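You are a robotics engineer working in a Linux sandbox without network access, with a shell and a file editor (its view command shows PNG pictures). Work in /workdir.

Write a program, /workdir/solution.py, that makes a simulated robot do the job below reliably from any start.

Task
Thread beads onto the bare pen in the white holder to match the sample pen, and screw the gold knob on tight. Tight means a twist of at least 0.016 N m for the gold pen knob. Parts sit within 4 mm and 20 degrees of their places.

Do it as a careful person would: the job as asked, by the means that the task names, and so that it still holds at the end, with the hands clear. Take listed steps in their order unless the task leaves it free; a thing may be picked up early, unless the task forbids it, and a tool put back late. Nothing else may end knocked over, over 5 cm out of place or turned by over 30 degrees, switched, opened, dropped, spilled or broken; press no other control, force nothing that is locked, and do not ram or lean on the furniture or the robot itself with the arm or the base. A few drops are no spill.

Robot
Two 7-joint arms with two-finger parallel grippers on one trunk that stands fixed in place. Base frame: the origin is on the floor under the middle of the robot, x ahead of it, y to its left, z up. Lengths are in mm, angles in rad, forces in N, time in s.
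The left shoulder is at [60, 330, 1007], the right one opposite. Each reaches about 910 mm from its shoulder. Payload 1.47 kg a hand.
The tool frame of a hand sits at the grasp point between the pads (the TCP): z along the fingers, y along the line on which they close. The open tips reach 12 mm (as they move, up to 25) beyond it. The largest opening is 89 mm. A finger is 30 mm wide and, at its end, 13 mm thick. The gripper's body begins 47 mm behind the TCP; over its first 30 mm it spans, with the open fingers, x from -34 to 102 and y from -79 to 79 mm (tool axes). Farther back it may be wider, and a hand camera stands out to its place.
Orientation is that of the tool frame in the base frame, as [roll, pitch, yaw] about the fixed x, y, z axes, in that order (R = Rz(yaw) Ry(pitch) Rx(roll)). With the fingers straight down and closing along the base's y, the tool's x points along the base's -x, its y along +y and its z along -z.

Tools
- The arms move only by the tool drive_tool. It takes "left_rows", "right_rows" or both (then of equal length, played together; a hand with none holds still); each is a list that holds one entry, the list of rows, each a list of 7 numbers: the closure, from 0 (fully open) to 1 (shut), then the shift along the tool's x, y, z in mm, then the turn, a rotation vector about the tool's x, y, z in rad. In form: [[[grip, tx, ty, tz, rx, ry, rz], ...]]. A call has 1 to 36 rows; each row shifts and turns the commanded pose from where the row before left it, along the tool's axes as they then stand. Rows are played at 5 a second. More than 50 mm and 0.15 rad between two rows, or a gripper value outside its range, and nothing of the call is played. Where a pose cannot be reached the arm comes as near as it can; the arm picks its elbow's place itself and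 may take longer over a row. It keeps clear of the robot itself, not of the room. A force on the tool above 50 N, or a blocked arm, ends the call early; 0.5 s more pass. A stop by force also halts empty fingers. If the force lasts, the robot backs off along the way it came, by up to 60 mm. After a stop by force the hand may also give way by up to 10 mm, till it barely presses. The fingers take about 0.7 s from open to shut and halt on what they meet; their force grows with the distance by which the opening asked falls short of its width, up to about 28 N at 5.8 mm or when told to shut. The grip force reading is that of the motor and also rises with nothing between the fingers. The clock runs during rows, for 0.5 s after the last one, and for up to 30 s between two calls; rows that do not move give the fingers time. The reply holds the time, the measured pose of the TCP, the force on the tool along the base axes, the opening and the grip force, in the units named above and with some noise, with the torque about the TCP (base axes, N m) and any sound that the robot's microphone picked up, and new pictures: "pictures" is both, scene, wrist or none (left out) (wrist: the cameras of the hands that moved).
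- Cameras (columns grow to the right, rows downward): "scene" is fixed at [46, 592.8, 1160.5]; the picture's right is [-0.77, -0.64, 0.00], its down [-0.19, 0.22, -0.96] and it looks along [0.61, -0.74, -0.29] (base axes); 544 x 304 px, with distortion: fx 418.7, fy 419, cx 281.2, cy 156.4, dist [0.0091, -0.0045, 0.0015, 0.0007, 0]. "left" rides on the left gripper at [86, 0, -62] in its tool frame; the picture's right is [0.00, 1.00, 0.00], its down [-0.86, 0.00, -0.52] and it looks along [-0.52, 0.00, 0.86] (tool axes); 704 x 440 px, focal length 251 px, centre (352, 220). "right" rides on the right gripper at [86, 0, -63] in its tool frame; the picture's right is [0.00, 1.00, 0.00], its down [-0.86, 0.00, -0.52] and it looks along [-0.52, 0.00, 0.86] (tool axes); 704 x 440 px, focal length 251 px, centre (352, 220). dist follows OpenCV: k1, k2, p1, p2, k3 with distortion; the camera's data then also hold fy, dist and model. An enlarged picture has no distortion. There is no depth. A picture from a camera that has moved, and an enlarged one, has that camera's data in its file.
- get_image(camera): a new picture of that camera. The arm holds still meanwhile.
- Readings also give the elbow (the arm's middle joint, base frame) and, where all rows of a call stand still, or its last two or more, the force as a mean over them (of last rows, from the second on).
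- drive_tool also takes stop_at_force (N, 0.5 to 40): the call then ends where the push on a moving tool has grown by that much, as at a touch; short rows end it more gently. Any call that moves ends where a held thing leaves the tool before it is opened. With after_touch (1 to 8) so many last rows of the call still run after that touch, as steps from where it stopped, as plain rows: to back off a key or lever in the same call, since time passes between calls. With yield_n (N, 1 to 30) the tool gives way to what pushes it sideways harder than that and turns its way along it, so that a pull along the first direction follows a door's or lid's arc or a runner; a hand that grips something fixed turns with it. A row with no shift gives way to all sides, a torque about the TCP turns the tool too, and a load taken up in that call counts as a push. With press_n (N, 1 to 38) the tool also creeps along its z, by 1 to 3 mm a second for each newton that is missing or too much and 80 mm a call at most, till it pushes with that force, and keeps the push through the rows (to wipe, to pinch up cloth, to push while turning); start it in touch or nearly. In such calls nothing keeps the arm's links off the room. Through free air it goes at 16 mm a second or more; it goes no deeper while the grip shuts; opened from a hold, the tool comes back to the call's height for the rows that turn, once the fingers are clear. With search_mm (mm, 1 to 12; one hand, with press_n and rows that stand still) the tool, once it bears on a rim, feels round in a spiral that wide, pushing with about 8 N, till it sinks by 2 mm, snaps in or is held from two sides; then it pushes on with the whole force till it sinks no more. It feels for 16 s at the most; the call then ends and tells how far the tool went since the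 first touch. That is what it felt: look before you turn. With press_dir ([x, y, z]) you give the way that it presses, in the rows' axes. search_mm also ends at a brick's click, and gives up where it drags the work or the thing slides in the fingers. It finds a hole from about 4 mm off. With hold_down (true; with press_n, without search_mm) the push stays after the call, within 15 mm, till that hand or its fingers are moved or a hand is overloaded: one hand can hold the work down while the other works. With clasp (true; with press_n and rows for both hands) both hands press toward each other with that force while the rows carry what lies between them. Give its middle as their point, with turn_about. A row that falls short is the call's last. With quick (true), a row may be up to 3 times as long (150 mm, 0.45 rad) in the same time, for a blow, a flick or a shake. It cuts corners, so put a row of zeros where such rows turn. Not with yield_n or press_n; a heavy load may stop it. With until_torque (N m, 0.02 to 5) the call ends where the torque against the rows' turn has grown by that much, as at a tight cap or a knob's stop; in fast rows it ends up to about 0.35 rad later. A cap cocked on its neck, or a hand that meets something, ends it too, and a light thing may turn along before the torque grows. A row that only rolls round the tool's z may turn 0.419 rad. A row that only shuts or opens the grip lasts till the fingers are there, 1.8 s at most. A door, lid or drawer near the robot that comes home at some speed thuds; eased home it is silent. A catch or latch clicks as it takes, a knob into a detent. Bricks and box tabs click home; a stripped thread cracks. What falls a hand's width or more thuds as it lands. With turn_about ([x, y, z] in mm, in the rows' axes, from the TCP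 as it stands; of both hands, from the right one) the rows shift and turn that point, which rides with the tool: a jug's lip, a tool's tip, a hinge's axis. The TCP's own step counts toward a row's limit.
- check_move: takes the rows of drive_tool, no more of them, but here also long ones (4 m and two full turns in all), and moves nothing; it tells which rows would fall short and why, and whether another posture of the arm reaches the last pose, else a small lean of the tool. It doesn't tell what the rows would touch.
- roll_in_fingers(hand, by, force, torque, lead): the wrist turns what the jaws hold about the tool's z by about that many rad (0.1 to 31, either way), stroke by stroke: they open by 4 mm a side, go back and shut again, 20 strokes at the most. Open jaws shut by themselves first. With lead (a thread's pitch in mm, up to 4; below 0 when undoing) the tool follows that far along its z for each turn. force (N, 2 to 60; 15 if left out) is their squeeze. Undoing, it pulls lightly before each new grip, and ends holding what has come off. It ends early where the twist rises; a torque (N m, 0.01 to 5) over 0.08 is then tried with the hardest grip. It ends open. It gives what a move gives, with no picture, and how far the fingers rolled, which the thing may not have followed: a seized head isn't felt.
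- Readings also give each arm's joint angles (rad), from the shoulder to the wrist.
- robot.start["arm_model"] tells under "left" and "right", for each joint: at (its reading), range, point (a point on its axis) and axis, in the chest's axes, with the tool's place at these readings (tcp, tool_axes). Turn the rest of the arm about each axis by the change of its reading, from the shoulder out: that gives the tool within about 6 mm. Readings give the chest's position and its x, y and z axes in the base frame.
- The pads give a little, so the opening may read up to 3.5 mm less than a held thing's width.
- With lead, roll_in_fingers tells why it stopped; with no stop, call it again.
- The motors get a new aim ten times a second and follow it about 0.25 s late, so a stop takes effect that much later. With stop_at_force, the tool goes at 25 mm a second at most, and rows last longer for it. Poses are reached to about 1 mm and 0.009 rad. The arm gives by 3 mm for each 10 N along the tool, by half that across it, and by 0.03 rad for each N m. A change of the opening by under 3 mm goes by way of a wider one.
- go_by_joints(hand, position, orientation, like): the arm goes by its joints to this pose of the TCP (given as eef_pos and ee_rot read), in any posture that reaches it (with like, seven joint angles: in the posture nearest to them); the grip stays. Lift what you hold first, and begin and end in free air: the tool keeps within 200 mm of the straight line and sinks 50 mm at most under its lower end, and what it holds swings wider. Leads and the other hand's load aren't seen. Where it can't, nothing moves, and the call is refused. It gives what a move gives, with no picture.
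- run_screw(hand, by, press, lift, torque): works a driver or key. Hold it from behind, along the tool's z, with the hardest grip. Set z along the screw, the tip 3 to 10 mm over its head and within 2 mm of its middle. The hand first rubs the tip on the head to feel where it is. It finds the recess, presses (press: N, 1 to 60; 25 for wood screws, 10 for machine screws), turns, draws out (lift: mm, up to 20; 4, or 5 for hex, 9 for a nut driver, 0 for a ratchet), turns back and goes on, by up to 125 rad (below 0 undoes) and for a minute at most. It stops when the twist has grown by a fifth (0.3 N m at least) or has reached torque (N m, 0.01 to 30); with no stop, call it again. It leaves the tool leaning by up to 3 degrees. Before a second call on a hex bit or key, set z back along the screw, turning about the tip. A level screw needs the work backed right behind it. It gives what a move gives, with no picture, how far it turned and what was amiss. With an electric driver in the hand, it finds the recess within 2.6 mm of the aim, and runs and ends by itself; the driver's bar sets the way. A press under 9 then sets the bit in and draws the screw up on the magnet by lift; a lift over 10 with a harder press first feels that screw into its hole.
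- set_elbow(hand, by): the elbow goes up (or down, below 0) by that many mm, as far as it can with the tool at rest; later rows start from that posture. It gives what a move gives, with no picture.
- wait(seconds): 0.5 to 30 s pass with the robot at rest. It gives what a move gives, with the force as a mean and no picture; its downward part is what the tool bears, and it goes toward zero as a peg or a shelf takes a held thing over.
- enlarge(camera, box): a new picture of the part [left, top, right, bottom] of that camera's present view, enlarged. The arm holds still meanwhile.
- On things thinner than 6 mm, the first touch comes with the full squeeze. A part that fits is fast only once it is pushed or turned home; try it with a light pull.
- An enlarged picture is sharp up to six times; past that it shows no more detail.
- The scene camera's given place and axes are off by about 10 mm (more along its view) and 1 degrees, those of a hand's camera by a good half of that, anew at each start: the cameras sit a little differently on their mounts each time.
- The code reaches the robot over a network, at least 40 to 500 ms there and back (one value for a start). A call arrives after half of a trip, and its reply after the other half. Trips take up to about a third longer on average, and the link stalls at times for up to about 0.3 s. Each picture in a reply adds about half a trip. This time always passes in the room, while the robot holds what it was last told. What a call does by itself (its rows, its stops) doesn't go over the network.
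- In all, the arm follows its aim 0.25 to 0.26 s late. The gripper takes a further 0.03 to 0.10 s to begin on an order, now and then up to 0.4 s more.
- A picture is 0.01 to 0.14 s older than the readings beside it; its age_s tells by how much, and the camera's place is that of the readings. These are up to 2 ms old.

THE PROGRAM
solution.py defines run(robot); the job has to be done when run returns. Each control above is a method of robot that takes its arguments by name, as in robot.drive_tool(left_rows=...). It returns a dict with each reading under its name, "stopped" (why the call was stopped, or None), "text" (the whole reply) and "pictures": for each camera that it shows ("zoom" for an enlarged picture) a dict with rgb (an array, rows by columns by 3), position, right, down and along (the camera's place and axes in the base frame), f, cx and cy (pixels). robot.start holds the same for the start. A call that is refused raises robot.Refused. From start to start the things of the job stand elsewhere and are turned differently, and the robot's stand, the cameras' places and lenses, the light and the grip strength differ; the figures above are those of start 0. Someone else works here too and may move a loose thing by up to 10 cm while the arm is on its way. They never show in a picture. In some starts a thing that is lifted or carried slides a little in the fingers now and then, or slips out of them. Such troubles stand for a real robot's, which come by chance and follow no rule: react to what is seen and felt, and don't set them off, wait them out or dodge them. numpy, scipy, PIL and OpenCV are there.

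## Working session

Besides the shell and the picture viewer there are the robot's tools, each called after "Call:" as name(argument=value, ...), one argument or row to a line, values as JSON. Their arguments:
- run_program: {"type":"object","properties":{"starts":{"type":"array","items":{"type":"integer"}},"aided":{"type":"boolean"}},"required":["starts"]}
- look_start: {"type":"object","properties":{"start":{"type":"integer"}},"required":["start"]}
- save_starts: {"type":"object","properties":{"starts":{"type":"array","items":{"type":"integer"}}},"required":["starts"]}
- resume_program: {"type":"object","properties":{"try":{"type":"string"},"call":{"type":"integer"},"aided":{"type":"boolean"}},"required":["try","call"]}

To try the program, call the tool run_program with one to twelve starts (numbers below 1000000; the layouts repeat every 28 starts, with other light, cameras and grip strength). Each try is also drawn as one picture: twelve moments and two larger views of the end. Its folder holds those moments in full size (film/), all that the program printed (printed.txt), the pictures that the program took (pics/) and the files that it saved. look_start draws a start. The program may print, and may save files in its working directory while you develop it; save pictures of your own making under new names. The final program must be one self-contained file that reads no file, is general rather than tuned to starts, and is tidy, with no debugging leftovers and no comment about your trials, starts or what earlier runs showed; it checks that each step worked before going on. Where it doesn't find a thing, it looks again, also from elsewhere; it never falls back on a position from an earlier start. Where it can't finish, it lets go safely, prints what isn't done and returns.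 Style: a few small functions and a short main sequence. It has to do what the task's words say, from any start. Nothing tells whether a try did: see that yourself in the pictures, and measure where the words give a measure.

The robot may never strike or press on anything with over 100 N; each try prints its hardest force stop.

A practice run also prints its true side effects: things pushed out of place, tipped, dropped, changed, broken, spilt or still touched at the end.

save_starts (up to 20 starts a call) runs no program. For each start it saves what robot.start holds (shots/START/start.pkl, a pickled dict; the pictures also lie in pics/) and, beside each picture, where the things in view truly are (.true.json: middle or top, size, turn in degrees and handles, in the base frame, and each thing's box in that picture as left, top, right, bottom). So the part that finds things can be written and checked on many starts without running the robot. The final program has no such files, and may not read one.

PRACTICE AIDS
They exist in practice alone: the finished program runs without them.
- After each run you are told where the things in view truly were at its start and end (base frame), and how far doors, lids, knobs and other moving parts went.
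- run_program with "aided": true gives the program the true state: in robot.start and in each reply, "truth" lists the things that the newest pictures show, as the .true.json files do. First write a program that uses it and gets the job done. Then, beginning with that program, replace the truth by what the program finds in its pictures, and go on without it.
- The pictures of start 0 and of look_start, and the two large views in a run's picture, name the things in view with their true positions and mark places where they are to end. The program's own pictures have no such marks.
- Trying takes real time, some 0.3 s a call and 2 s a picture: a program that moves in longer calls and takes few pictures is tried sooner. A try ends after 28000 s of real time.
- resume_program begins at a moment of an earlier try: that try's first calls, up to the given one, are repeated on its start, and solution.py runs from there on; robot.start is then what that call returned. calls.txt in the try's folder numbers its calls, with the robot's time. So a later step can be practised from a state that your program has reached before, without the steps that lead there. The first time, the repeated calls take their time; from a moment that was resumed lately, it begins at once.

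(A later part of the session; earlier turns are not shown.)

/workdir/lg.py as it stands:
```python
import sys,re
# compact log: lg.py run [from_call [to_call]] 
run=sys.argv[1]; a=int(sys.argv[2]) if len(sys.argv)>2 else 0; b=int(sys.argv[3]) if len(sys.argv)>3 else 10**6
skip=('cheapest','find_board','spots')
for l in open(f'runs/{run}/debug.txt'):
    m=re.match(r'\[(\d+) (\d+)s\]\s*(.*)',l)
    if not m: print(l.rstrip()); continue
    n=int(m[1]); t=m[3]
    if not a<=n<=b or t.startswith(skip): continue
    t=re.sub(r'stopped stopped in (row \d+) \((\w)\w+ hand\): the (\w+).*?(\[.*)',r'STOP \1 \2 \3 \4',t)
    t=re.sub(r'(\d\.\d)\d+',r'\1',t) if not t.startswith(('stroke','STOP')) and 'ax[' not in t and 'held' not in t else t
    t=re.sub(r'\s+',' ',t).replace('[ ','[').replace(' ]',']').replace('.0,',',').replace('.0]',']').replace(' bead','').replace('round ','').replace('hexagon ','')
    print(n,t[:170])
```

Call:
run_program(
  starts=[77,66,73,57,58,59,64,65,67,72,74,75],
)

```text
start 77: the program ran to its end; ended at 548 s after 370 calls; force stops 0; side effects: none; picture: runs/031_start77/film.png
truly, at the start (base frame, mm): bare pen stand middle [813.0, 21.0, 844.0], turned 158.0 degrees; blue hexagon bead middle [637.0, -31.0, 763.0], turned 85.0 degrees; white round bead middle [661.0, -163.0, 756.0], turned -173.0 degrees; purple flower bead middle [603.0, 238.0, 754.0], turned 153.0 degrees; green cube bead middle [715.0, 267.0, 756.0], turned 92.0 degrees; red barrel bead middle [698.0, 15.0, 764.0], turned -105.0 degrees; yellow star bead middle [600.0, 20.0, 754.0], turned 49.0 degrees; pink round bead middle [763.0, 184.0, 765.0], turned -152.0 degrees; gold pen knob middle [638.0, 15.0, 766.0], turned -106.0 degrees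; black round bead middle [651.0, 138.0, 765.0], turned -67.0 degrees
truly, at the end (base frame, mm): bare pen stand middle [813.0, 21.0, 844.0], turned 158.0 degrees; blue hexagon bead middle [814.0, 21.0, 847.0], turned 125.0 degrees; white round bead middle [814.0, 21.0, 859.0], turned -152.0 degrees; purple flower bead middle [814.0, 21.0, 869.0], turned 62.0 degrees; green cube bead middle [880.0, -24.0, 768.0], turned 49.0 degrees; red barrel bead middle [698.0, 15.0, 764.0], turned -105.0 degrees; yellow star bead middle [600.0, 20.0, 754.0], turned 49.0 degrees; pink round bead middle [763.0, 184.0, 765.0], turned -152.0 degrees; gold pen knob middle [638.0, 15.0, 766.0], turned -106.0 degrees
truly, parts that move: top left drawer slides from 0 (shut) to 360 (open) mm: 0 at the start, 0 to 0 on the way, 0 at the end; middle left drawer slides from 0 (shut) to 360 (open) mm: 0 at the start, 0 to 0 on the way, 0 at the end
Not done: threading the beads and screwing the knob on (no hand can reach the green cube bead).

start 66: the program ran to its end; ended at 1094 s after 543 calls; force stops 0; side effects: none; picture: runs/031_start66/film.png
truly, at the start (base frame, mm): bare pen stand middle [731.0, 20.0, 841.0], turned -89.0 degrees; blue hexagon bead middle [697.0, 182.0, 763.0], turned 67.0 degrees; white round bead middle [511.0, -122.0, 764.0], turned 66.0 degrees; purple flower bead middle [567.0, 314.0, 754.0], turned 41.0 degrees; green cube bead middle [662.0, 259.0, 756.0], turned -40.0 degrees; red barrel bead middle [557.0, 1.0, 764.0], turned -22.0 degrees; yellow star bead middle [491.0, 26.0, 754.0], turned 175.0 degrees; pink round bead middle [613.0, 256.0, 757.0], turned 107.0 degrees; gold pen knob middle [596.0, -98.0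, 766.0], turned -32.0 degrees; finished sample pen middle [662.0, -95.0, 849.0], turned -90.0 degrees; black round bead middle [551.0, 138.0, 765.0], turned -67.0 degrees; cream bead board middle [610.0, 35.0, 754.0], turned -90.0 degrees; orange cube bead middle [612.0, 88.0, 764.0], turned 25.0 degrees
truly, at the end (base frame, mm): bare pen stand middle [734.0, 8.0, 841.0], turned -87.0 degrees; blue hexagon bead middle [735.0, 7.0, 844.0], turned 61.0 degrees; white round bead middle [737.0, 7.0, 855.0], turned -172.0 degrees; purple flower bead middle [739.0, 7.0, 865.0], turned 4.0 degrees; green cube bead middle [742.0, 7.0, 876.0], turned -146.0 degrees; red barrel bead middle [744.0, 7.0, 889.0], turned -38.0 degrees; yellow star bead middle [745.0, 8.0, 900.0], turned -144.0 degrees; pink round bead middle [748.0, 7.0, 911.0], turned 56.0 degrees; gold pen knob middle [750.0, 7.0, 928.0], turned -59.0 degrees
truly, parts that move: top left drawer slides from 0 (shut) to 360 (open) mm: 0 at the start, 0 to 0 on the way, 0 at the end; middle left drawer slides from 0 (shut) to 360 (open) mm: 0 at the start, 0 to 0 on the way, 0 at the end

start 73: the program ran to its end; ended at 916 s after 489 calls; force stops 0; side effects: none; picture: runs/031_start73/film.png
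truly, at the start (base frame, mm): bare pen stand middle [751.0, -88.0, 844.0], turned -55.0 degrees; blue hexagon bead middle [631.0, -66.0, 763.0], turned -3.0 degrees; white round bead middle [625.0, -211.0, 764.0], turned 97.0 degrees; purple flower bead middle [628.0, 151.0, 754.0], turned -53.0 degrees; green cube bead middle [591.0, 92.0, 756.0], turned -98.0 degrees; red barrel bead middle [670.0, -9.0, 764.0], turned -19.0 degrees; yellow star bead middle [597.0, -67.0, 754.0], turned -55.0 degrees; pink round bead middle [694.0, 200.0, 757.0], turned 99.0 degrees; gold pen knob middle [602.0, 5.0, 759.0], turned -28.0 degrees; finished sample pen middle [762.0, -195.0, 849.0], turned -90.0 degrees; black round bead middle [651.0, 38.0, 765.0], turned -67.0 degrees; cream bead board middle [710.0, -65.0, 754.0], turned -90.0 degrees
truly, at the end (base frame, mm): bare pen stand middle [751.0, -86.0, 844.0], turned -63.0 degrees; blue hexagon bead middle [751.0, -86.0, 847.0], turned -24.0 degrees; white round bead middle [752.0, -86.0, 859.0], turned 78.0 degrees; purple flower bead middle [752.0, -86.0, 869.0], turned -108.0 degrees; green cube bead middle [752.0, -86.0, 880.0], turned -84.0 degrees; red barrel bead middle [752.0, -86.0, 893.0], turned -27.0 degrees; yellow star bead middle [752.0, -85.0, 904.0], turned 154.0 degrees; pink round bead middle [752.0, -86.0, 915.0], turned 103.0 degrees; gold pen knob middle [751.0, -86.0, 932.0], turned -27.0 degrees
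truly, parts that move: top left drawer slides from 0 (shut) to 360 (open) mm: 0 at the start, 0 to 0 on the way, 0 at the end; middle left drawer slides from 0 (shut) to 360 (open) mm: 0 at the start, 0 to 0 on the way, 0 at the end

start 57: the program ran to its end; ended at 723 s after 428 calls; force stops 0; side effects: none; picture: runs/031_start57/film.png
truly, at the start (base frame, mm): bare pen stand middle [613.0, -194.0, 844.0], turned -5.0 degrees; blue hexagon bead middle [587.0, -37.0, 763.0], turned -47.0 degrees; white round bead middle [664.0, -289.0, 756.0], turned 151.0 degrees; purple flower bead middle [616.0, 218.0, 754.0], turned -97.0 degrees; green cube bead middle [740.0, 194.0, 756.0], turned -54.0 degrees; red barrel bead middle [758.0, 32.0, 764.0], turned 159.0 degrees; yellow star bead middle [765.0, -18.0, 762.0], turned -12.0 degrees; pink round bead middle [591.0, 155.0, 757.0], turned -128.0 degrees; gold pen knob middle [732.0, -104.0, 766.0], turned 120.0 degrees; finished sample pen middle [724.0, -213.0, 849.0], turned -91.0 degrees; black round bead middle [617.0, 22.0, 765.0], turned -68.0 degrees
truly, at the end (base frame, mm): bare pen stand middle [616.0, -191.0, 844.0], turned -11.0 degrees; blue hexagon bead middle [617.0, -191.0, 847.0], turned -84.0 degrees; white round bead middle [617.0, -191.0, 859.0], turned 141.0 degrees; purple flower bead middle [617.0, -191.0, 869.0], turned -146.0 degrees; green cube bead middle [616.0, -190.0, 880.0], turned -58.0 degrees; red barrel bead middle [616.0, -191.0, 893.0], turned 122.0 degrees; yellow star bead middle [616.0, -191.0, 904.0], turned -30.0 degrees; pink round bead middle [616.0, -190.0, 915.0], turned -170.0 degrees; gold pen knob middle [616.0, -191.0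, 932.0], turned 125.0 degrees
truly, parts that move: top left drawer slides from 0 (shut) to 360 (open) mm: 0 at the start, 0 to 0 on the way, 0 at the end; middle left drawer slides from 0 (shut) to 360 (open) mm: 0 at the start, 0 to 0 on the way, 0 at the end

start 58: the program ran to its end; ended at 714 s after 416 calls; force stops 0; side effects: none; picture: runs/031_start58/film.png
truly, at the start (base frame, mm): bare pen stand middle [645.0, -90.0, 844.0], turned -90.0 degrees; blue hexagon bead middle [687.0, 78.0, 763.0], turned 92.0 degrees; white round bead middle [558.0, -90.0, 764.0], turned -67.0 degrees; purple flower bead middle [629.0, 153.0, 754.0], turned -9.0 degrees; green cube bead middle [685.0, 195.0, 756.0], turned -92.0 degrees; red barrel bead middle [710.0, -62.0, 764.0], turned -111.0 degrees; yellow star bead middle [749.0, -11.0, 761.0], turned -56.0 degrees; pink round bead middle [573.0, 167.0, 757.0], turned 67.0 degrees; gold pen knob middle [600.0, -209.0, 766.0], turned 60.0 degrees; black round bead middle [586.0, 34.0, 765.0], turned -67.0 degrees; orange cube bead middle [647.0, -17.0, 764.0], turned 25.0 degrees; finished sample pen middle [696.0, -200.0, 849.0], turned -90.0 degrees; cream bead board middle [645.0, -70.0, 754.0], turned -90.0 degrees
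truly, at the end (base frame, mm): bare pen stand middle [646.0, -99.0, 844.0], turned -94.0 degrees; blue hexagon bead middle [646.0, -99.0, 847.0], turned 38.0 degrees; white round bead middle [646.0, -100.0, 859.0], turned -96.0 degrees; purple flower bead middle [646.0, -98.0, 869.0], turned -15.0 degrees; green cube bead middle [646.0, -99.0, 880.0], turned -130.0 degrees; red barrel bead middle [646.0, -99.0, 893.0], turned -85.0 degrees; yellow star bead middle [645.0, -98.0, 904.0], turned -138.0 degrees; pink round bead middle [646.0, -99.0, 915.0], turned 22.0 degrees; gold pen knob middle [646.0, -99.0, 932.0], turned 49.0 degrees
truly, parts that move: top left drawer slides from 0 (shut) to 360 (open) mm: 0 at the start, 0 to 0 on the way, 0 at the end

start 59: the program ran to its end; ended at 610 s after 413 calls; force stops 0; side effects: none; picture: runs/031_start59/film.png
truly, at the start (base frame, mm): bare pen stand middle [524.0, -125.0, 844.0], turned 103.0 degrees; blue hexagon bead middle [637.0, -83.0, 763.0], turned 154.0 degrees; white round bead middle [671.0, -23.0, 764.0], turned 31.0 degrees; purple flower bead middle [554.0, 148.0, 754.0], turned 47.0 degrees; green cube bead middle [499.0, 187.0, 756.0], turned -124.0 degrees; red barrel bead middle [511.0, -45.0, 764.0], turned -141.0 degrees; yellow star bead middle [478.0, -52.0, 762.0], turned -106.0 degrees; pink round bead middle [503.0, 229.0, 757.0], turned 169.0 degrees; gold pen knob middle [529.0, -243.0, 766.0], turned 161.0 degrees; black round bead middle [511.0, 21.0, 765.0], turned -64.0 degrees; finished sample pen middle [634.0, -206.0, 849.0], turned -87.0 degrees; orange cube bead middle [574.0, -26.0, 764.0], turned 28.0 degrees; cream bead board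 middle [575.0, -79.0, 754.0], turned -87.0 degrees; swatch card middle [750.0, 173.0, 751.0], turned -86.0 degrees
truly, at the end (base frame, mm): bare pen stand middle [524.0, -125.0, 844.0], turned 103.0 degrees; blue hexagon bead middle [524.0, -125.0, 847.0], turned 174.0 degrees; white round bead middle [524.0, -125.0, 859.0], turned -7.0 degrees; purple flower bead middle [524.0, -125.0, 869.0], turned 48.0 degrees; green cube bead middle [524.0, -125.0, 880.0], turned -127.0 degrees; red barrel bead middle [524.0, -125.0, 893.0], turned -143.0 degrees; yellow star bead middle [523.0, -125.0, 904.0], turned -83.0 degrees; pink round bead middle [524.0, -125.0, 915.0], turned 135.0 degrees; gold pen knob middle [524.0, -125.0, 932.0], turned -175.0 degrees
truly, parts that move: top left drawer slides from 0 (shut) to 360 (open) mm: 0 at the start, 0 to 0 on the way, 0 at the end; middle left drawer slides from 0 (shut) to 360 (open) mm: 0 at the start, 0 to 0 on the way, 0 at the end

start 64: the program ran to its end; ended at 734 s after 435 calls; force stops 0; side effects: none; picture: runs/031_start64/film.png
truly, at the start (base frame, mm): bare pen stand middle [605.0, -151.0, 844.0], turned -92.0 degrees; blue hexagon bead middle [727.0, 3.0, 763.0], turned 123.0 degrees; white round bead middle [775.0, 15.0, 756.0], turned -136.0 degrees; purple flower bead middle [706.0, 274.0, 754.0], turned 142.0 degrees; green cube bead middle [750.0, 241.0, 756.0], turned -125.0 degrees; red barrel bead middle [634.0, -17.0, 764.0], turned -111.0 degrees; yellow star bead middle [701.0, -36.0, 762.0], turned 180.0 degrees; pink round bead middle [620.0, 247.0, 757.0], turned 53.0 degrees; gold pen knob middle [694.0, 75.0, 766.0], turned 61.0 degrees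; black round bead middle [596.0, 121.0, 765.0], turned -68.0 degrees; orange cube bead middle [655.0, 70.0, 764.0], turned 24.0 degrees; cream bead board middle [652.0, 17.0, 754.0], turned -91.0 degrees; finished sample pen middle [702.0, -114.0, 849.0], turned -91.0 degrees
truly, at the end (base frame, mm): bare pen stand middle [607.0, -150.0, 844.0], turned -96.0 degrees; blue hexagon bead middle [607.0, -150.0, 847.0], turned 105.0 degrees; white round bead middle [607.0, -150.0, 859.0], turned -143.0 degrees; purple flower bead middle [607.0, -150.0, 869.0], turned 105.0 degrees; green cube bead middle [607.0, -150.0, 880.0], turned -135.0 degrees; red barrel bead middle [607.0, -150.0, 893.0], turned -116.0 degrees; yellow star bead middle [607.0, -149.0, 904.0], turned -161.0 degrees; pink round bead middle [607.0, -150.0, 915.0], turned 19.0 degrees; gold pen knob middle [607.0, -150.0, 932.0], turned 36.0 degrees
truly, parts that move: top left drawer slides from 0 (shut) to 360 (open) mm: 0 at the start, 0 to 0 on the way, 0 at the end

start 65: the program ran to its end; ended at 83 s after 46 calls; force stops 0; side effects: none; picture: runs/031_start65/film.png
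truly, at the start (base frame, mm): bare pen stand middle [649.0, -44.0, 844.0], turned 176.0 degrees; blue hexagon bead middle [785.0, -36.0, 763.0], turned -159.0 degrees; white round bead middle [629.0, 45.0, 764.0], turned 142.0 degrees; purple flower bead middle [705.0, 302.0, 754.0], turned 84.0 degrees; green cube bead middle [762.0, 270.0, 756.0], turned 54.0 degrees; red barrel bead middle [628.0, 188.0, 764.0], turned 22.0 degrees; yellow star bead middle [733.0, -179.0, 754.0], turned 22.0 degrees; pink round bead middle [648.0, 290.0, 757.0], turned -118.0 degrees; gold pen knob middle [783.0, 58.0, 766.0], turned 94.0 degrees; black round bead middle [651.0, 138.0, 765.0], turned -67.0 degrees; finished sample pen middle [762.0, -95.0, 849.0], turned -90.0 degrees
truly, at the end (base frame, mm): bare pen stand middle [649.0, -44.0, 844.0], turned 176.0 degrees; blue hexagon bead middle [785.0, -36.0, 763.0], turned -159.0 degrees; white round bead middle [629.0, 45.0, 764.0], turned 142.0 degrees; purple flower bead middle [705.0, 302.0, 754.0], turned 84.0 degrees; green cube bead middle [762.0, 270.0, 756.0], turned 54.0 degrees; red barrel bead middle [628.0, 188.0, 764.0], turned 22.0 degrees; yellow star bead middle [733.0, -179.0, 754.0], turned 22.0 degrees; pink round bead middle [648.0, 290.0, 757.0], turned -118.0 degrees; gold pen knob middle [783.0, 58.0, 766.0], turned 94.0 degrees
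Not done: threading the beads and screwing the knob on (no hand can reach the blue hexagon bead).

start 67: the program ran to its end; ended at 732 s after 445 calls; force stops 0; side effects: none; picture: runs/031_start67/film.png
truly, at the start (base frame, mm): bare pen stand middle [560.0, -35.0, 844.0], turned -90.0 degrees; blue hexagon bead middle [483.0, 22.0, 763.0], turned -29.0 degrees; white round bead middle [466.0, -125.0, 764.0], turned 26.0 degrees; purple flower bead middle [476.0, 200.0, 754.0], turned -107.0 degrees; green cube bead middle [658.0, 231.0, 756.0], turned 163.0 degrees; red barrel bead middle [643.0, 72.0, 764.0], turned 147.0 degrees; yellow star bead middle [496.0, 1.0, 762.0], turned 86.0 degrees; pink round bead middle [655.0, 168.0, 758.0], turned 40.0 degrees; gold pen knob middle [525.0, -139.0, 766.0], turned -70.0 degrees; finished sample pen middle [612.0, -145.0, 849.0], turned -90.0 degrees; cream bead board middle [560.0, -15.0, 754.0], turned -90.0 degrees; orange cube bead middle [562.0, 38.0, 764.0], turned 25.0 degrees; black round bead middle [501.0, 88.0, 765.0], turned -67.0 degrees
truly, at the end (base frame, mm): bare pen stand middle [560.0, -29.0, 844.0], turned -97.0 degrees; blue hexagon bead middle [561.0, -29.0, 847.0], turned -15.0 degrees; white round bead middle [560.0, -29.0, 859.0], turned 1.0 degrees; purple flower bead middle [561.0, -29.0, 869.0], turned -69.0 degrees; green cube bead middle [561.0, -29.0, 880.0], turned 133.0 degrees; red barrel bead middle [561.0, -29.0, 893.0], turned 120.0 degrees; yellow star bead middle [562.0, -29.0, 904.0], turned 99.0 degrees; pink round bead middle [560.0, -29.0, 915.0], turned -79.0 degrees; gold pen knob middle [560.0, -29.0, 932.0], turned -72.0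 degrees
truly, parts that move: top left drawer slides from 0 (shut) to 360 (open) mm: 0 at the start, 0 to 0 on the way, 0 at the end

start 72: the program ran to its end; ended at 678 s after 468 calls; force stops 0; side effects: none; picture: runs/031_start72/film.png
truly, at the start (base frame, mm): bare pen stand middle [681.0, 61.0, 844.0], turned 23.0 degrees; blue hexagon bead middle [565.0, 145.0, 763.0], turned -36.0 degrees; white round bead middle [520.0, 11.0, 764.0], turned 71.0 degrees; purple flower bead middle [676.0, 333.0, 754.0], turned 110.0 degrees; green cube bead middle [517.0, 294.0, 756.0], turned 64.0 degrees; red barrel bead middle [644.0, 174.0, 764.0], turned 156.0 degrees; yellow star bead middle [510.0, -27.0, 762.0], turned -174.0 degrees; pink round bead middle [560.0, 306.0, 757.0], turned -82.0 degrees; gold pen knob middle [543.0, 46.0, 766.0], turned -65.0 degrees; finished sample pen middle [662.0, -45.0, 849.0], turned -90.0 degrees; black round bead middle [551.0, 188.0, 765.0], turned -67.0 degrees; orange cube bead middle [612.0, 138.0, 764.0], turned 25.0 degrees; cream bead board middle [610.0, 85.0, 754.0], turned -90.0 degrees
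truly, at the end (base frame, mm): bare pen stand middle [703.0, 65.0, 844.0], turned 23.0 degrees; blue hexagon bead middle [703.0, 65.0, 847.0], turned -56.0 degrees; white round bead middle [704.0, 65.0, 859.0], turned 46.0 degrees; purple flower bead middle [704.0, 65.0, 869.0], turned 59.0 degrees; green cube bead middle [704.0, 65.0, 880.0], turned 64.0 degrees; red barrel bead middle [704.0, 65.0, 893.0], turned 142.0 degrees; yellow star bead middle [704.0, 66.0, 904.0], turned -176.0 degrees; pink round bead middle [704.0, 65.0, 915.0], turned -117.0 degrees; gold pen knob middle [703.0, 65.0, 932.0], turned -66.0 degrees
truly, parts that move: top left drawer slides from 0 (shut) to 360 (open) mm: 0 at the start, 0 to 0 on the way, 0 at the end; middle left drawer slides from 0 (shut) to 360 (open) mm: 0 at the start, 0 to 0 on the way, 0 at the end

start 74: the program ran to its end; ended at 677 s after 416 calls; force stops 0; side effects: none; picture: runs/031_start74/film.png
truly, at the start (base frame, mm): bare pen stand middle [675.0, -104.0, 844.0], turned 111.0 degrees; blue hexagon bead middle [701.0, 79.0, 763.0], turned 53.0 degrees; white round bead middle [754.0, -20.0, 756.0], turned 85.0 degrees; purple flower bead middle [587.0, 137.0, 754.0], turned -30.0 degrees; green cube bead middle [507.0, 158.0, 756.0], turned -72.0 degrees; red barrel bead middle [620.0, 30.0, 764.0], turned 155.0 degrees; yellow star bead middle [541.0, -136.0, 762.0], turned 144.0 degrees; pink round bead middle [650.0, 217.0, 757.0], turned 167.0 degrees; gold pen knob middle [558.0, -229.0, 766.0], turned -12.0 degrees; finished sample pen middle [670.0, -197.0, 849.0], turned -89.0 degrees; cream bead board middle [615.0, -68.0, 754.0], turned -89.0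 degrees; orange cube bead middle [616.0, -16.0, 764.0], turned 26.0 degrees; black round bead middle [555.0, 33.0, 765.0], turned -66.0 degrees
truly, at the end (base frame, mm): bare pen stand middle [676.0, -104.0, 844.0], turned 109.0 degrees; blue hexagon bead middle [677.0, -104.0, 847.0], turned 48.0 degrees; white round bead middle [677.0, -104.0, 859.0], turned 73.0 degrees; purple flower bead middle [677.0, -104.0, 869.0], turned -77.0 degrees; green cube bead middle [676.0, -104.0, 880.0], turned -72.0 degrees; red barrel bead middle [677.0, -104.0, 893.0], turned 138.0 degrees; yellow star bead middle [678.0, -103.0, 904.0], turned 133.0 degrees; pink round bead middle [677.0, -104.0, 915.0], turned 121.0 degrees; gold pen knob middle [676.0, -104.0, 932.0], turned 7.0 degrees
truly, parts that move: top left drawer slides from 0 (shut) to 360 (open) mm: 0 at the start, 0 to 0 on the way, 0 at the end; middle left drawer slides from 0 (shut) to 360 (open) mm: 0 at the start, 0 to 0 on the way, 0 at the end

start 75: the program ran to its end; ended at 936 s after 569 calls; force stops 0; side effects: none; picture: runs/031_start75/film.png
truly, at the start (base frame, mm): bare pen stand middle [792.0, 24.0, 844.0], turned -80.0 degrees; blue hexagon bead middle [692.0, 174.0, 763.0], turned -77.0 degrees; white round bead middle [619.0, 68.0, 764.0], turned 111.0 degrees; purple flower bead middle [732.0, 247.0, 754.0], turned 114.0 degrees; green cube bead middle [620.0, 188.0, 764.0], turned -126.0 degrees; red barrel bead middle [688.0, -61.0, 764.0], turned 120.0 degrees; yellow star bead middle [640.0, -74.0, 762.0], turned -50.0 degrees; pink round bead middle [778.0, 334.0, 757.0], turned -84.0 degrees; gold pen knob middle [692.0, -107.0, 766.0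], turned -72.0 degrees; black round bead middle [651.0, 138.0, 765.0], turned -67.0 degrees; orange cube bead middle [712.0, 88.0, 764.0], turned 25.0 degrees
truly, at the end (base frame, mm): bare pen stand middle [803.0, 1.0, 844.0], turned -79.0 degrees; blue hexagon bead middle [803.0, 0.0, 847.0], turned -47.0 degrees; white round bead middle [804.0, 1.0, 859.0], turned -180.0 degrees; purple flower bead middle [803.0, 1.0, 869.0], turned 133.0 degrees; green cube bead middle [803.0, 1.0, 880.0], turned -151.0 degrees; red barrel bead middle [803.0, 1.0, 893.0], turned 133.0 degrees; yellow star bead middle [803.0, 0.0, 904.0], turned -55.0 degrees; pink round bead middle [803.0, 2.0, 915.0], turned -109.0 degrees; gold pen knob middle [803.0, 1.0, 932.0], turned -55.0 degrees
truly, parts that move: top left drawer slides from 0 (shut) to 360 (open) mm: 0 at the start, 0 to 0 on the way, 0 at the end; middle left drawer slides from 0 (shut) to 360 (open) mm: 0 at the start, 0 to 0 on the way, 0 at the end
```

```bash
cd /workdir; python lg.py 031_start77 128 400 | cut -c1-150 | head -120
```

```text
158 locate purple flower 8.6 0.8 3.9
158 locate -> [654.7 256.37 754.6] ax[0.04 -0. -1.] 
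158 at_rest -> [654.74 256.39 754.5] ax[0. 0. -1.] 
158 plan purple flower 0 cost 14.97 tilt 45.00 hold 2.60 held [-12.4 -0. 22.29] roll 1.49
165 locate purple flower 7.3 0.7 3.8
165 locate -> [652.76 256.86 754.64] ax[-0.06 0.07 1.] 
165 at_rest -> [652.76 256.86 754.5] ax[-0. 0. 1.] 
165 plan purple flower 0 cost 15.01 tilt 45.00 hold 2.60 held [-12.4 0. 22.29] roll 1.50
168 width left 14.5 -> 18.6 13.6 [-0.3 -0.5 0.1] at [649.2 250.2 779.]
175 rod_tip 6.5
175 rod_tip -> [813.2 21.3 929.5] 
177 follow purple flower 30.1 0.6 2.6
177 follow -> [812.89 21.46 942.1] ax[0.03 -0. 1.] 
177 held [-11.98 0. 22.67] [0.71 -0. -0.71] seen [-12.47 0.76 21.94] [0.71 -0. -0.71]
179 depth 23.6 24.0
186 beads_on -> blu whi pur 
191 locate green cube 9.0 0.8 4.2
191 locate -> [713.41 267.49 757.78] ax[-0.05 0.01 1.] 
191 at_rest -> [714.03 267.48 756.5] ax[-0. 0. 1.] 
191 plan green cube 0 cost 12.76 tilt 40.00 hold 3.89 held [-11. -0. 21.11] roll 0.15
196 locate green cube 7.9 0.8 3.5
196 locate -> [713.83 267.48 756.73] ax[-0.05 -0.05 -1.] 
196 at_rest -> [713.82 267.48 756.5] ax[-0. -0. 1.] 
196 plan green cube 0 cost 12.78 tilt 40.00 hold 3.89 held [-11. -0. 21.11] roll 0.15
198 posture left [0.5 0.7 -0.6 1.9 -1.0 -0.3 1.3] z 779.1
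199 width left 8 -> 13.4 16.6 [0.7 0.2 -0.8] at [709.4 266.7 779.2]
200 text ['heard: thud']
208 locate green cube 0.2 0.1 0.0
208 locate -> None 
208 SURVEY {}
247 locate green cube 8.9 0.9 4.2
247 locate -> [863.3 268.2 757.14] ax[-0.04 0.01 1.] 
247 at_rest -> [863.61 268.2 756.5] ax[0. -0. -1.] 
247 plan green cube 0 cost 13.21 tilt 45.00 hold 3.85 held [-11. 0. 21.15] roll 0.10
252 locate green cube 7.8 0.7 3.7
252 locate -> [862.5 268.13 756.93] ax[-0.04 0.08 1.] 
252 at_rest -> [862.48 268.12 756.5] ax[-0. 0. 1.] 
252 plan green cube 0 cost 13.20 tilt 45.00 hold 3.85 held [-11. -0. 21.15] roll 0.10
254 STOP row 9 l force [1. -0.8 0.7] [0.04 0.01 -0.03]
256 width left 8 -> 12.7 14.2 [0.1 -0.7 0.7] at [855.3 268.8 780.1]
263 rod_tip 6.8
263 rod_tip -> [813.2 21.3 929.8] 
265 follow green cube 7.2 19.9 24.9
265 follow -> [810.8 21.87 943.36] ax[-0.36 0.16 0.92] 
265 held [-11.6 0. 21.76] [0.71 -0. -0.71] seen [-13.43 0.76 19.97] [0.34 -0.01 -0.94]
266 text ['left hand out of reach, approached as far as the arm can: row 3 (row 3: the arm is stretched; short by 4.0 mm and 0.0 rad)']
266 OFF left [-7.0 2.0 0.1] 0.1
267 text ['left hand out of reach, approached as far as the arm can: row 1 (row 1: the arm is stretched; short by 4.0 mm and 0.0 rad)']
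267 OFF left [-5.5 1.6 33.1] 0.1
267 depth -4.9 28.0
268 text ['left hand out of reach, approached as far as the arm can: row 1 (row 1: the arm is stretched; short by 3.0 mm and 0.0 rad)']
268 OFF left [-6.6 1.7 -2.8] 0.1
275 rod_tip 5.7
275 rod_tip -> [813.3 21.4 929.6] 
277 follow green cube 7.4 16.8 19.8
277 follow -> [811.87 21.48 945.27] ax[-0.29 0.12 0.95] 
277 held [-11.6 0. 21.76] [0.71 -0. -0.71] seen [-13.12 0.19 19.68] [0.42 0. -0.91]
278 text ['left hand out of reach, approached as far as the arm can: row 3 (row 3: the arm is stretched; short by 3.0 mm and 0.0 rad)']
278 OFF left [-3.0 0.3 0.7] 0.0
279 text ['left hand out of reach, approached as far as the arm can: row 1 (row 1: the arm is stretched; short by 4.0 mm and 0.0 rad)']
279 OFF left [-2.1 0.8 33.2] 0.0
279 depth -5.1 28.0
280 text ['left hand out of reach, approached as far as the arm can: row 1 (row 1: the arm is stretched; short by 5.0 mm and 0.0 rad)']
280 OFF left [-4.8 1.8 -2.4] 0.0
281 text ['left hand out of reach, approached as far as the arm can: row 1 (row 1: the arm is stretched; short by 8.0 mm and 0.0 rad)']
281 OFF left [44.1 -17.8 -54.1] 0.0
287 rod_tip 6.4
287 rod_tip -> [813.3 21.4 929.6] 
289 follow green cube 7.0 11.8 18.4
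289 follow -> [808.39 22.05 944.95] ax[0.03 -0. 1.] 
289 held [-11.6 0. 21.76] [0.71 -0. -0.71] seen [-15.19 0.32 17.64] [0.71 -0. -0.71]
291 STOP row 9 l force [0.9 -0.5 0.5] [0.03 0.04 -0.02]
291 depth 0.2 28.0
299 rod_tip 6.6
299 rod_tip -> [813.2 21.4 929.6] 
301 follow green cube 7.2 11.9 17.9
301 follow -> [808.63 21.53 945.3] ax[0.03 -0.01 1.] 
301 held [-11.6 0. 21.76] [0.71 -0. -0.71] seen [-15.21 0.62 17.82] [0.71 -0. -0.71]
303 depth 28.4 28.0
304 text ['heard: thud']
310 beads_on -> blu whi pur 
315 beads_on -> blu whi pur 
320 beads_on -> blu whi pur 
325 beads_on -> blu whi pur 
330 locate green cube 3.6 0.1 0.8
330 locate -> None 
330 SURVEY {}
367 locate green cube 10.2 0.8 4.8
367 locate -> [880.02 -24.19 768.78] ax[0.01 -0.01 -1.] 
367 at_rest -> [885.11 -21.41 756.5] ax[0. -0. -1.] 
367 plan green cube 0 cost inf tilt -20.00 hold -4.05 held [-12.4 -0. 29.05] roll -0.29
370 END
```

```bash
cd /workdir && python lg.py 031_start65; for r in runs/031_*; do echo $r $(grep -c REFUSED $r/debug.txt) $(grep -c posture $r/debug.txt) $(grep -c thud $r/debug.txt) $(grep -c SURVEY $r/debug.txt) $(grep -c ' OFF' $r/debug.txt); done
```

```text
0 SURVEY {'pens': True}
34 find_pens -> [648.25 -44.71 758.97] ax[0.01 -0. 1.] [761.01 -95.16 758.15] ax[0. -0. 1.] 
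38 beads_on -> blu whi pur gre red yel pin 
43 locate blue 11.1 0.9 4.3
43 locate -> [784.2 -36.32 763.69] ax[-0.06 0.01 1.] 
43 at_rest -> [784.28 -36.28 763.5] ax[-0. 0. 1.] 
43 plan blue 0 cost inf tilt -20.00 hold -5.01 held [-12.4 -0. 30.01] roll -1.67
46 END
runs/031_start57 0 0 0 1 0
runs/031_start58 1 0 0 1 0
runs/031_start59 6 1 0 1 6
runs/031_start64 0 0 0 1 0
runs/031_start65 0 0 0 1 0
runs/031_start66 0 11 1 2 0
runs/031_start67 0 0 0 2 0
runs/031_start72 0 0 0 1 0
runs/031_start73 0 1 0 1 0
runs/031_start74 0 0 0 1 0
runs/031_start75 0 5 0 2 0
runs/031_start77 0 3 2 4 7
```

View /workdir/runs/031_start65/film.png

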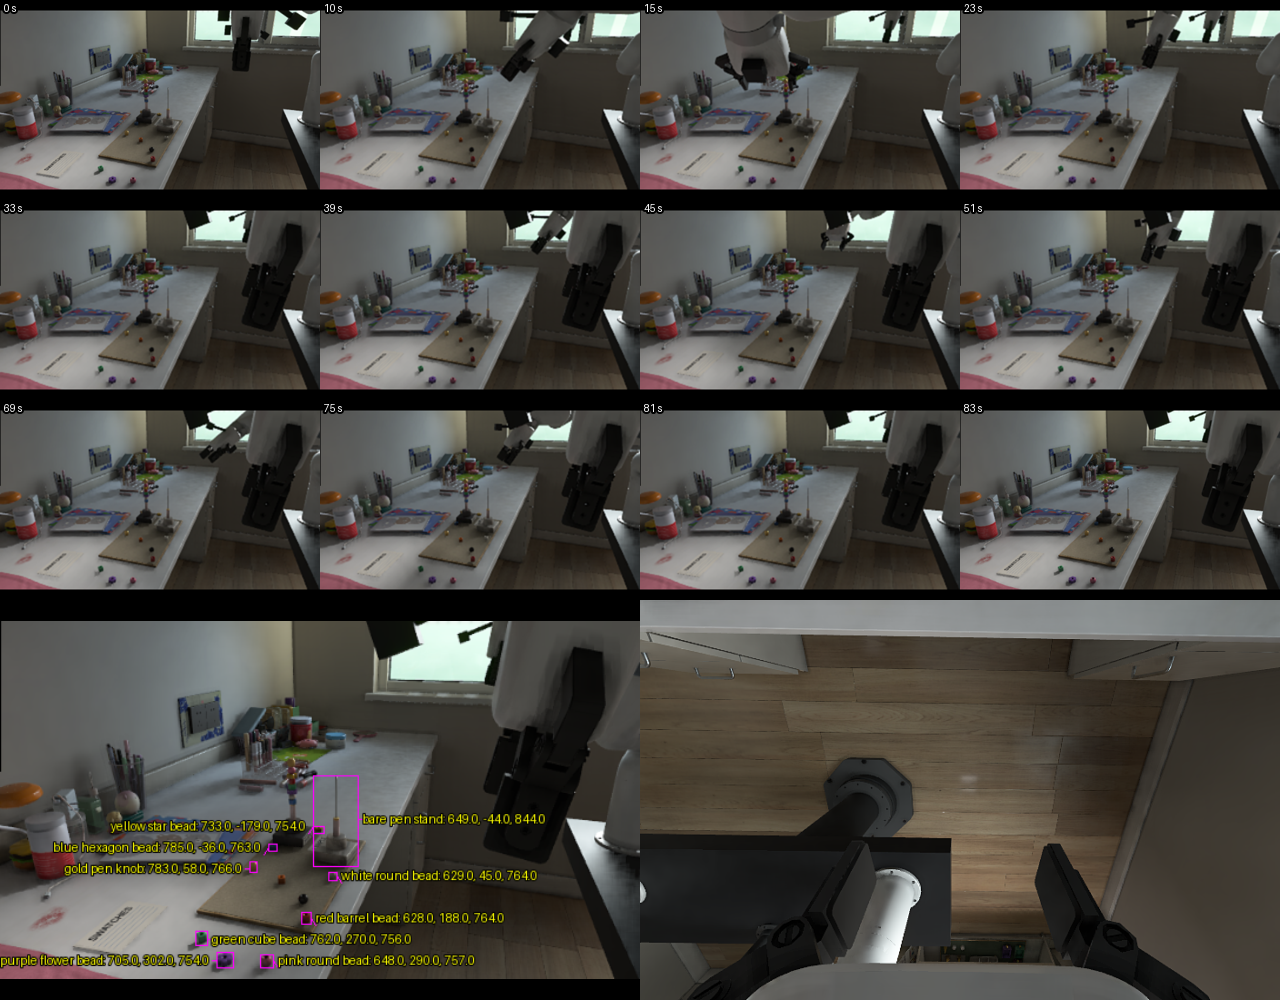

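```bash
cd /workdir && cat z5.py rl.py; cat src/d_fit.py; python z5.py 2>&1 | head -3
```

```text
from rl import *
# z5.py name start:n,n,n ...
ims=[];L=[]
for arg in sys.argv[2:]:
    s,ns=arg.split(':'); ns=[int(n) for n in ns.split(',')]
    run=f'runs/{s}' if '_' in s else sorted(glob.glob(f'runs/*_start{s}'))[-1]
    for (k,v,p,*_),r,t in entries(run,"locate"):
        if v.n in ns: ims.append(vcrop(v,k.shape if r else None,r or Pose(p),float(sys.argv[1]),200,.7)); L.append(f'{s[-5:]}:{v.n}')
    for (k,v,g),r,t in entries(run,'follow'):
        if v.n in ns: ims.append(vcrop(v,k.shape,r,15,200)); L.append(f'{s[-5:]}:{v.n}')
    for (vs,pen),r,t in entries(run,'rod_tip'):
        if vs[-1].n in ns:
            for v in vs: ims.append(vcrop(v,ROD_END,Pose(r if r is not None else pen.at(TIP_Z),pen.R),9,200)); L.append(f'{s[-5:]}:{v.n}')
mont(ims,7,labels=L)
from ev import *
KINDS={k.name:k for k in BEADS+[KNOB]}
def unplain(x):
    if isinstance(x,dict) and 'png' in x:
        rgb=cv2.imdecode(x['png'],1); a=x['axes']
        v=View(dict(rgb=rgb,position=x['eye'],right=a[:,0],down=a[:,1],along=a[:,2],f=x['f'],cx=x['centre'][0]+.5,cy=x['centre'][1]+.5),grey=x['grey']); v.rgb=rgb; v.n=x['n']; return v
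    if isinstance(x,tuple) and len(x)==3 and x[0]=='pose': return Pose(x[1],x[2])
    if isinstance(x,str): return KINDS.get(x,x)
    if isinstance(x,list): return [unplain(y) for y in x]
    return x
def entries(run,name):
    for n,a,r,t in pickle.load(open(f'{run}/log.pkl','rb')):
        if n==name: yield unplain(a),unplain(r),t
def vcrop(v,shape,pose,half=14,size=190,g=.55):
    c=v.pixels(pose.p); h=half*v.f/((pose.p-v.eye)@v.axes[:,2]); k=size/(2*h); off=c-h
    im=cv2.warpAffine(np.ascontiguousarray(v.rgb[...,::-1]),np.array([[k,0,(-off[0]+.5)*k-.5],[0,k,(-off[1]+.5)*k-.5]]),(size,size),flags=cv2.INTER_CUBIC)
    im=np.uint8(255*(im/255)**g)
    if shape is not None: draw(im,shape,v,pose,k,off)
    return im
if __name__=='__main__':
    ims=[];L=[]
    for run in sys.argv[2:]:
        if 'f' in sys.argv[1]:
            for (k,v,g),r,t in entries(run,'follow'): ims.append(vcrop(v,k.shape,r,15,200)); L.append(v.n)
        if 'r' in sys.argv[1]:
            for (vs,pen),r,t in entries(run,'rod_tip'):
                for v in vs: ims.append(vcrop(v,ROD_END,Pose(r if r is not None else pen.at(TIP_Z),pen.R),9,200)); L.append(v.n)
        if 'l' in sys.argv[1]:
            for (k,v,p,*_),r,t in entries(run,"locate"): ims.append(vcrop(v,k.shape if r else None,r or Pose(p),18,200)); L.append(v.n)
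    mont(ims,7,labels=L)

# ---------------------------------------------------------------- fitting shapes to pictures

def edge_score(shape, view, p, R, blur, toll=0.0, creases=True):
    """For many poses at once: the length (mm) of the shape's visible edges that the picture bears out, less a toll."""
    sight = np.einsum("nij,ni->nj", R, view.eye - p)
    one, other = (sight @ side.T - (side * shape.ends[:, 0]).sum(1) for side in shape.sides)
    facing = np.minimum(one, other) > 0.25 * length(sight)[:, None]
    pose, edge = np.nonzero((one * other < 0) | (facing & shape.crease & creases))
    pixels = view.pixels(p[pose, None] + shape.ends[edge] @ R[pose].transpose(0, 2, 1))
    run = (pixels[:, 1] - pixels[:, 0]) @ [1, 1j] + 1e-9
    seen = sample(view.edges(blur), pixels.mean(1)) @ [1, 1j]
    gain = ((seen * np.conj(run) / run).real - toll) * abs(run)
    return np.bincount(pose, gain, len(p)) * ((p - view.eye) @ view.axes[:, 2]) / view.f


def fit_of(shape, views, blur):
    return lambda p, R: sum(edge_score(shape, view, p, R, blur) for view in views) / len(views)


def climb(score, p, R, shift, turn, rounds=12, brood=24):
    """Improve each of the poses by a random search that narrows to a fifth of the given steps."""
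    for scale in np.geomspace(1, 0.2, rounds):
        steps = scale * rng.normal(size=(len(p), brood, 6)) * (rng.random((len(p), brood, 6)) < 0.6)
        steps[:, 0] = 0
        new_p = (p[:, None] + steps[..., :3] * shift).reshape(-1, 3)
        new_R = rot((steps[..., 3:] * turn).reshape(-1, 3)) @ np.repeat(R, brood, 0)
        values = score(new_p, new_R).reshape(-1, brood)
        chosen = values.argmax(1) + brood * np.arange(len(p))
        p, R = new_p[chosen], new_R[chosen]
    return p, R, values.max(1)


def best(count, p, R, values):
    order = np.argsort(-values)[:count]
    return p[order], R[order]


def winner(p, R, values):
    return Pose(p[values.argmax()], R[values.argmax()]), values.max()


def spun(count):
    return rot(rng.uniform(0, 2 * np.pi, (count, 1)) * UP)


def locate(kind, view, place, strictness):
    """The pose of a part that lies about this place; None if it is not there. Only beads are taken to lean."""
    coarse, middle, fine = (fit_of(kind.shape, [view], blur) for blur in (6, 2, 1))
    free = UP if kind is KNOB else np.ones(3)
    lying = spun(500) @ rot([np.pi / 2, 0, 0]) if kind is KNOB else Rotation.random(500, rng).as_matrix()
    turns = np.r_[spun(300), lying]
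    p = place + rng.uniform(-4, 4, (len(turns), 3)) * [1, 1, 0]
    p, R = best(2, *climb(coarse, *best(12, p, turns, coarse(p, turns)), [1.5, 1.5, 0], 0.25 * free, 7))
    p, R = np.r_[p, p[0] + rng.normal(0, 0.3, (len(turns), 3))], np.r_[R, turns]
    p, R = best(4, *climb(middle, *best(16, p, R, middle(p, R)), [0.6, 0.6, 0], 0.2 * free, 7))
    R = np.r_[R, rot([[0, 0, np.pi / 2], [0, 0, -np.pi / 2]]) @ R[0]]
    p, R = np.tile(p[[0, 1, 2, 3, 0, 0]], (2, 1)), np.r_[R, R @ rot([np.pi, 0, 0])]
    p, R = best(5, *climb(middle, p, R, [0.6, 0.6, 0], 0.2 * free, 6, 16))
    pose, value = winner(*climb(fine, p, R, [0.4, 0.4, 0], 0.07 * free, 10, 16))
    inside = pose.p + 0.7 * kind.shape.points[::7] @ pose.R.T
    colour = np.mean(likeness(sample(view.light, view.pixels(inside)), kind.colour) ** 0.25)
    vivid = length(tint(np.array(kind.colour))) > 0.2
    outline = edge_score(kind.shape, view, pose.p[None], pose.R[None], 1, creases=False)[0] / kind.shape.radius
    note('locate', kind.name, value / kind.shape.radius, colour, outline)
    distinct = colour > 0.45 and (vivid or outline > 2.45 * strictness ** 0.5)
    return pose if distinct and value > 4.3 * strictness * kind.shape.radius else None


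def at_rest(kind, sightings, board):
    """The pose of a lying part from (view, pose) pairs: set level, and as high as the lines of sight agree."""
    def joint(shift, R):
        return sum(edge_score(kind.shape, view, pose.p + shift, R, 2) for view, pose in sightings)

    turns = np.array([pose.R for _, pose in sightings])
    if kind is not KNOB:
        turns = np.r_[turns, Rotation.random(600, rng).as_matrix()]
    shifts = np.zeros((len(turns), 3))
    seeds = best(6, shifts, turns, joint(shifts, turns))
    R = winner(*climb(joint, *seeds, 0.2, 0.12 * (UP if kind is KNOB else 1)))[0].R
    upright = abs(R[2, 2])
    if not 0.26 < upright < 0.94:
        R = turn_onto(R[:, 2], unit(R[:, 2] * (UP if upright > 0.5 else 1 - UP))) @ R
    supports = np.r_[TABLE, BOARD:BOARD + 30]
    middles = supports[:, None] - (kind.shape.points @ R[2]).min()
    places = np.array([view.eye + (pose.p - view.eye) * (middles - view.eye[2]) / (pose.p - view.eye)[2]
                       for view, pose in sightings])
    usual = TABLE if off_board(board, places[-1, 1], -3 if upright > 0.94 else 4) > 0 else BOARD
    doubt = length(places[0] - places[-1]) + 2 * (supports != usual) + (supports > BOARD)
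    return Pose(places[-1, doubt.argmin()], R)


def follow(kind, view, guess):
    """The pose of a held part that is expected near the guess; its axis is changed only on clear evidence."""
    ray = unit(guess.p - view.eye)

    def near_guess(blur):
        return lambda p, R: (edge_score(kind.shape, view, p, R, blur, 0.25 / blur ** 0.5)
                             - 0.5 * length(p - guess.p) - 2 * ((p - guess.p) @ ray) ** 2)

    def search(turn):
        spread = rng.normal(size=(2, 500, 3)) * rng.random((2, 500, 1))
        p, R = guess.p + 4 * np.cross(ray, spread[0]), rot(0.4 * turn * spread[1]) @ guess.R
        p, R = best(3, *climb(near_guess(4), *best(8, p, R, near_guess(4)(p, R)), 0.8, 0.15 * turn, 8))
        return winner(*climb(near_guess(1.5), p, R, 0.35, 0.06 * turn))

    (level, value), (tilted, more) = search(UP), search(np.ones(3))
    note('follow', kind.name, value, more - value, np.degrees(length(tilted.axis - level.axis)))
    return tilted if more > value + 15 and length(tilted.axis - level.axis) > 0.17 else level


def rod_tip(views, pen):
    """The rod's tip where both of two close views show it, or None."""
    def support(blur):
        def score(p, R):
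            end, past = (np.array([edge_score(shape, view, p, R, blur) for view in views]) for shape in (ROD_END, PAST_ROD))
            return np.sqrt(np.maximum(end - np.maximum(past, 0), 0).prod(0)) * (1 - 0.04 * length(p - pen.at(TIP_Z)))
        return score

    p = pen.at(TIP_Z) + grid(*[np.arange(-8, 8.1, 0.6)] * 2, np.arange(-4, 4.1, 1.6))
    R = np.tile(pen.R, (len(p), 1, 1))
    p, R = best(6, *climb(support(3), *best(20, p, R, support(4)(p, R)), [0.4, 0.4, 1], 0, 6))
    pose, value = winner(*climb(support(1.2), p, R, [0.2, 0.2, 0.6], 0))
    note('rod_tip', value)
    return pose.p if value > 3 else None


def track(pen, views):
    """The pose of the finished pen after it has moved a little or turned clockwise; None if its knob is not seen."""
    def at_knob(blur):
        def score(p, R):
            off = p - pen.at(KNOB_Z)
            return fit_of(KNOB.shape, views, blur)(p, R) * (1 - 0.01 * length(off)) - 0.2 * (off @ pen.axis) ** 2
        return score

    def whole(blur):
        return lambda p, R: fit_of(FINISHED_PEN, views, blur)(p - KNOB_Z * R[..., 2], R)

    p, R = pen.at(KNOB_Z) + grid(*[np.arange(-15, 15.1, 1)] * 2, [0]), np.tile(pen.R, (31 ** 2, 1, 1))
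    free = np.array([1, 1, 2.5 * (length(views[0].eye - views[1].eye) > 50)])   # the height shows only from two sides
    p, R = best(3, *climb(at_knob(2), *best(12, p, R, at_knob(3)(p, R)), 0.6 * free, 0, 6))
    knob, value = winner(*climb(at_knob(1), p, R, 0.25 * free, 0, 8))
    R = turn_onto(pen.axis, unit(knob.p - pen.p)) @ pen.R @ rot(rng.uniform(-1.1, 0.3, (1500, 1)) * UP)
    p, R = np.tile(knob.p, (1500, 1)), rot(rng.normal(0, 0.02, (1500, 3)) * (1 - UP)) @ R
    p, R = best(3, *climb(whole(2), *best(12, p, R, whole(4)(p, R)), 0, [0.01, 0.01, 0.05], 6))
    pose, more = winner(*climb(whole(1), p, R, 0, [0.003, 0.003, 0.02], 8))
    note('track', value / KNOB.shape.radius, more)
    return pose.shifted(-KNOB_Z * pose.axis) if value > 2 * KNOB.shape.radius else None


def beads_on(pen, view, top):
    """The kinds of the beads on a pen from the bottom up to a height, read as bands of colour on its near side."""
    toward = unit(np.cross(pen.axis, np.cross(view.eye - pen.p, pen.axis)))
    frame = np.array([np.cross(pen.axis, toward), toward, pen.axis])
    strip = grid(np.arange(-4, 4.1), [7], np.arange(COLLAR_Z + 3, top, 0.5)).reshape(9, -1, 3)
    light = sample(view.light, view.pixels(pen.p + strip @ frame))
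    labels = np.argmax([likeness(light, kind.colour).mean(0) for kind in BEADS], 0)
    bands = [k for k, run in groupby(cv2.medianBlur(np.uint8([labels]), 5)[0]) if len(list(run)) >= 7]
    return [BEADS[k] for k, _ in groupby(bands)]

Traceback (most recent call last):
  File "/workdir/z5.py", line 14, in <module>
    mont(ims,7,labels=L)
```

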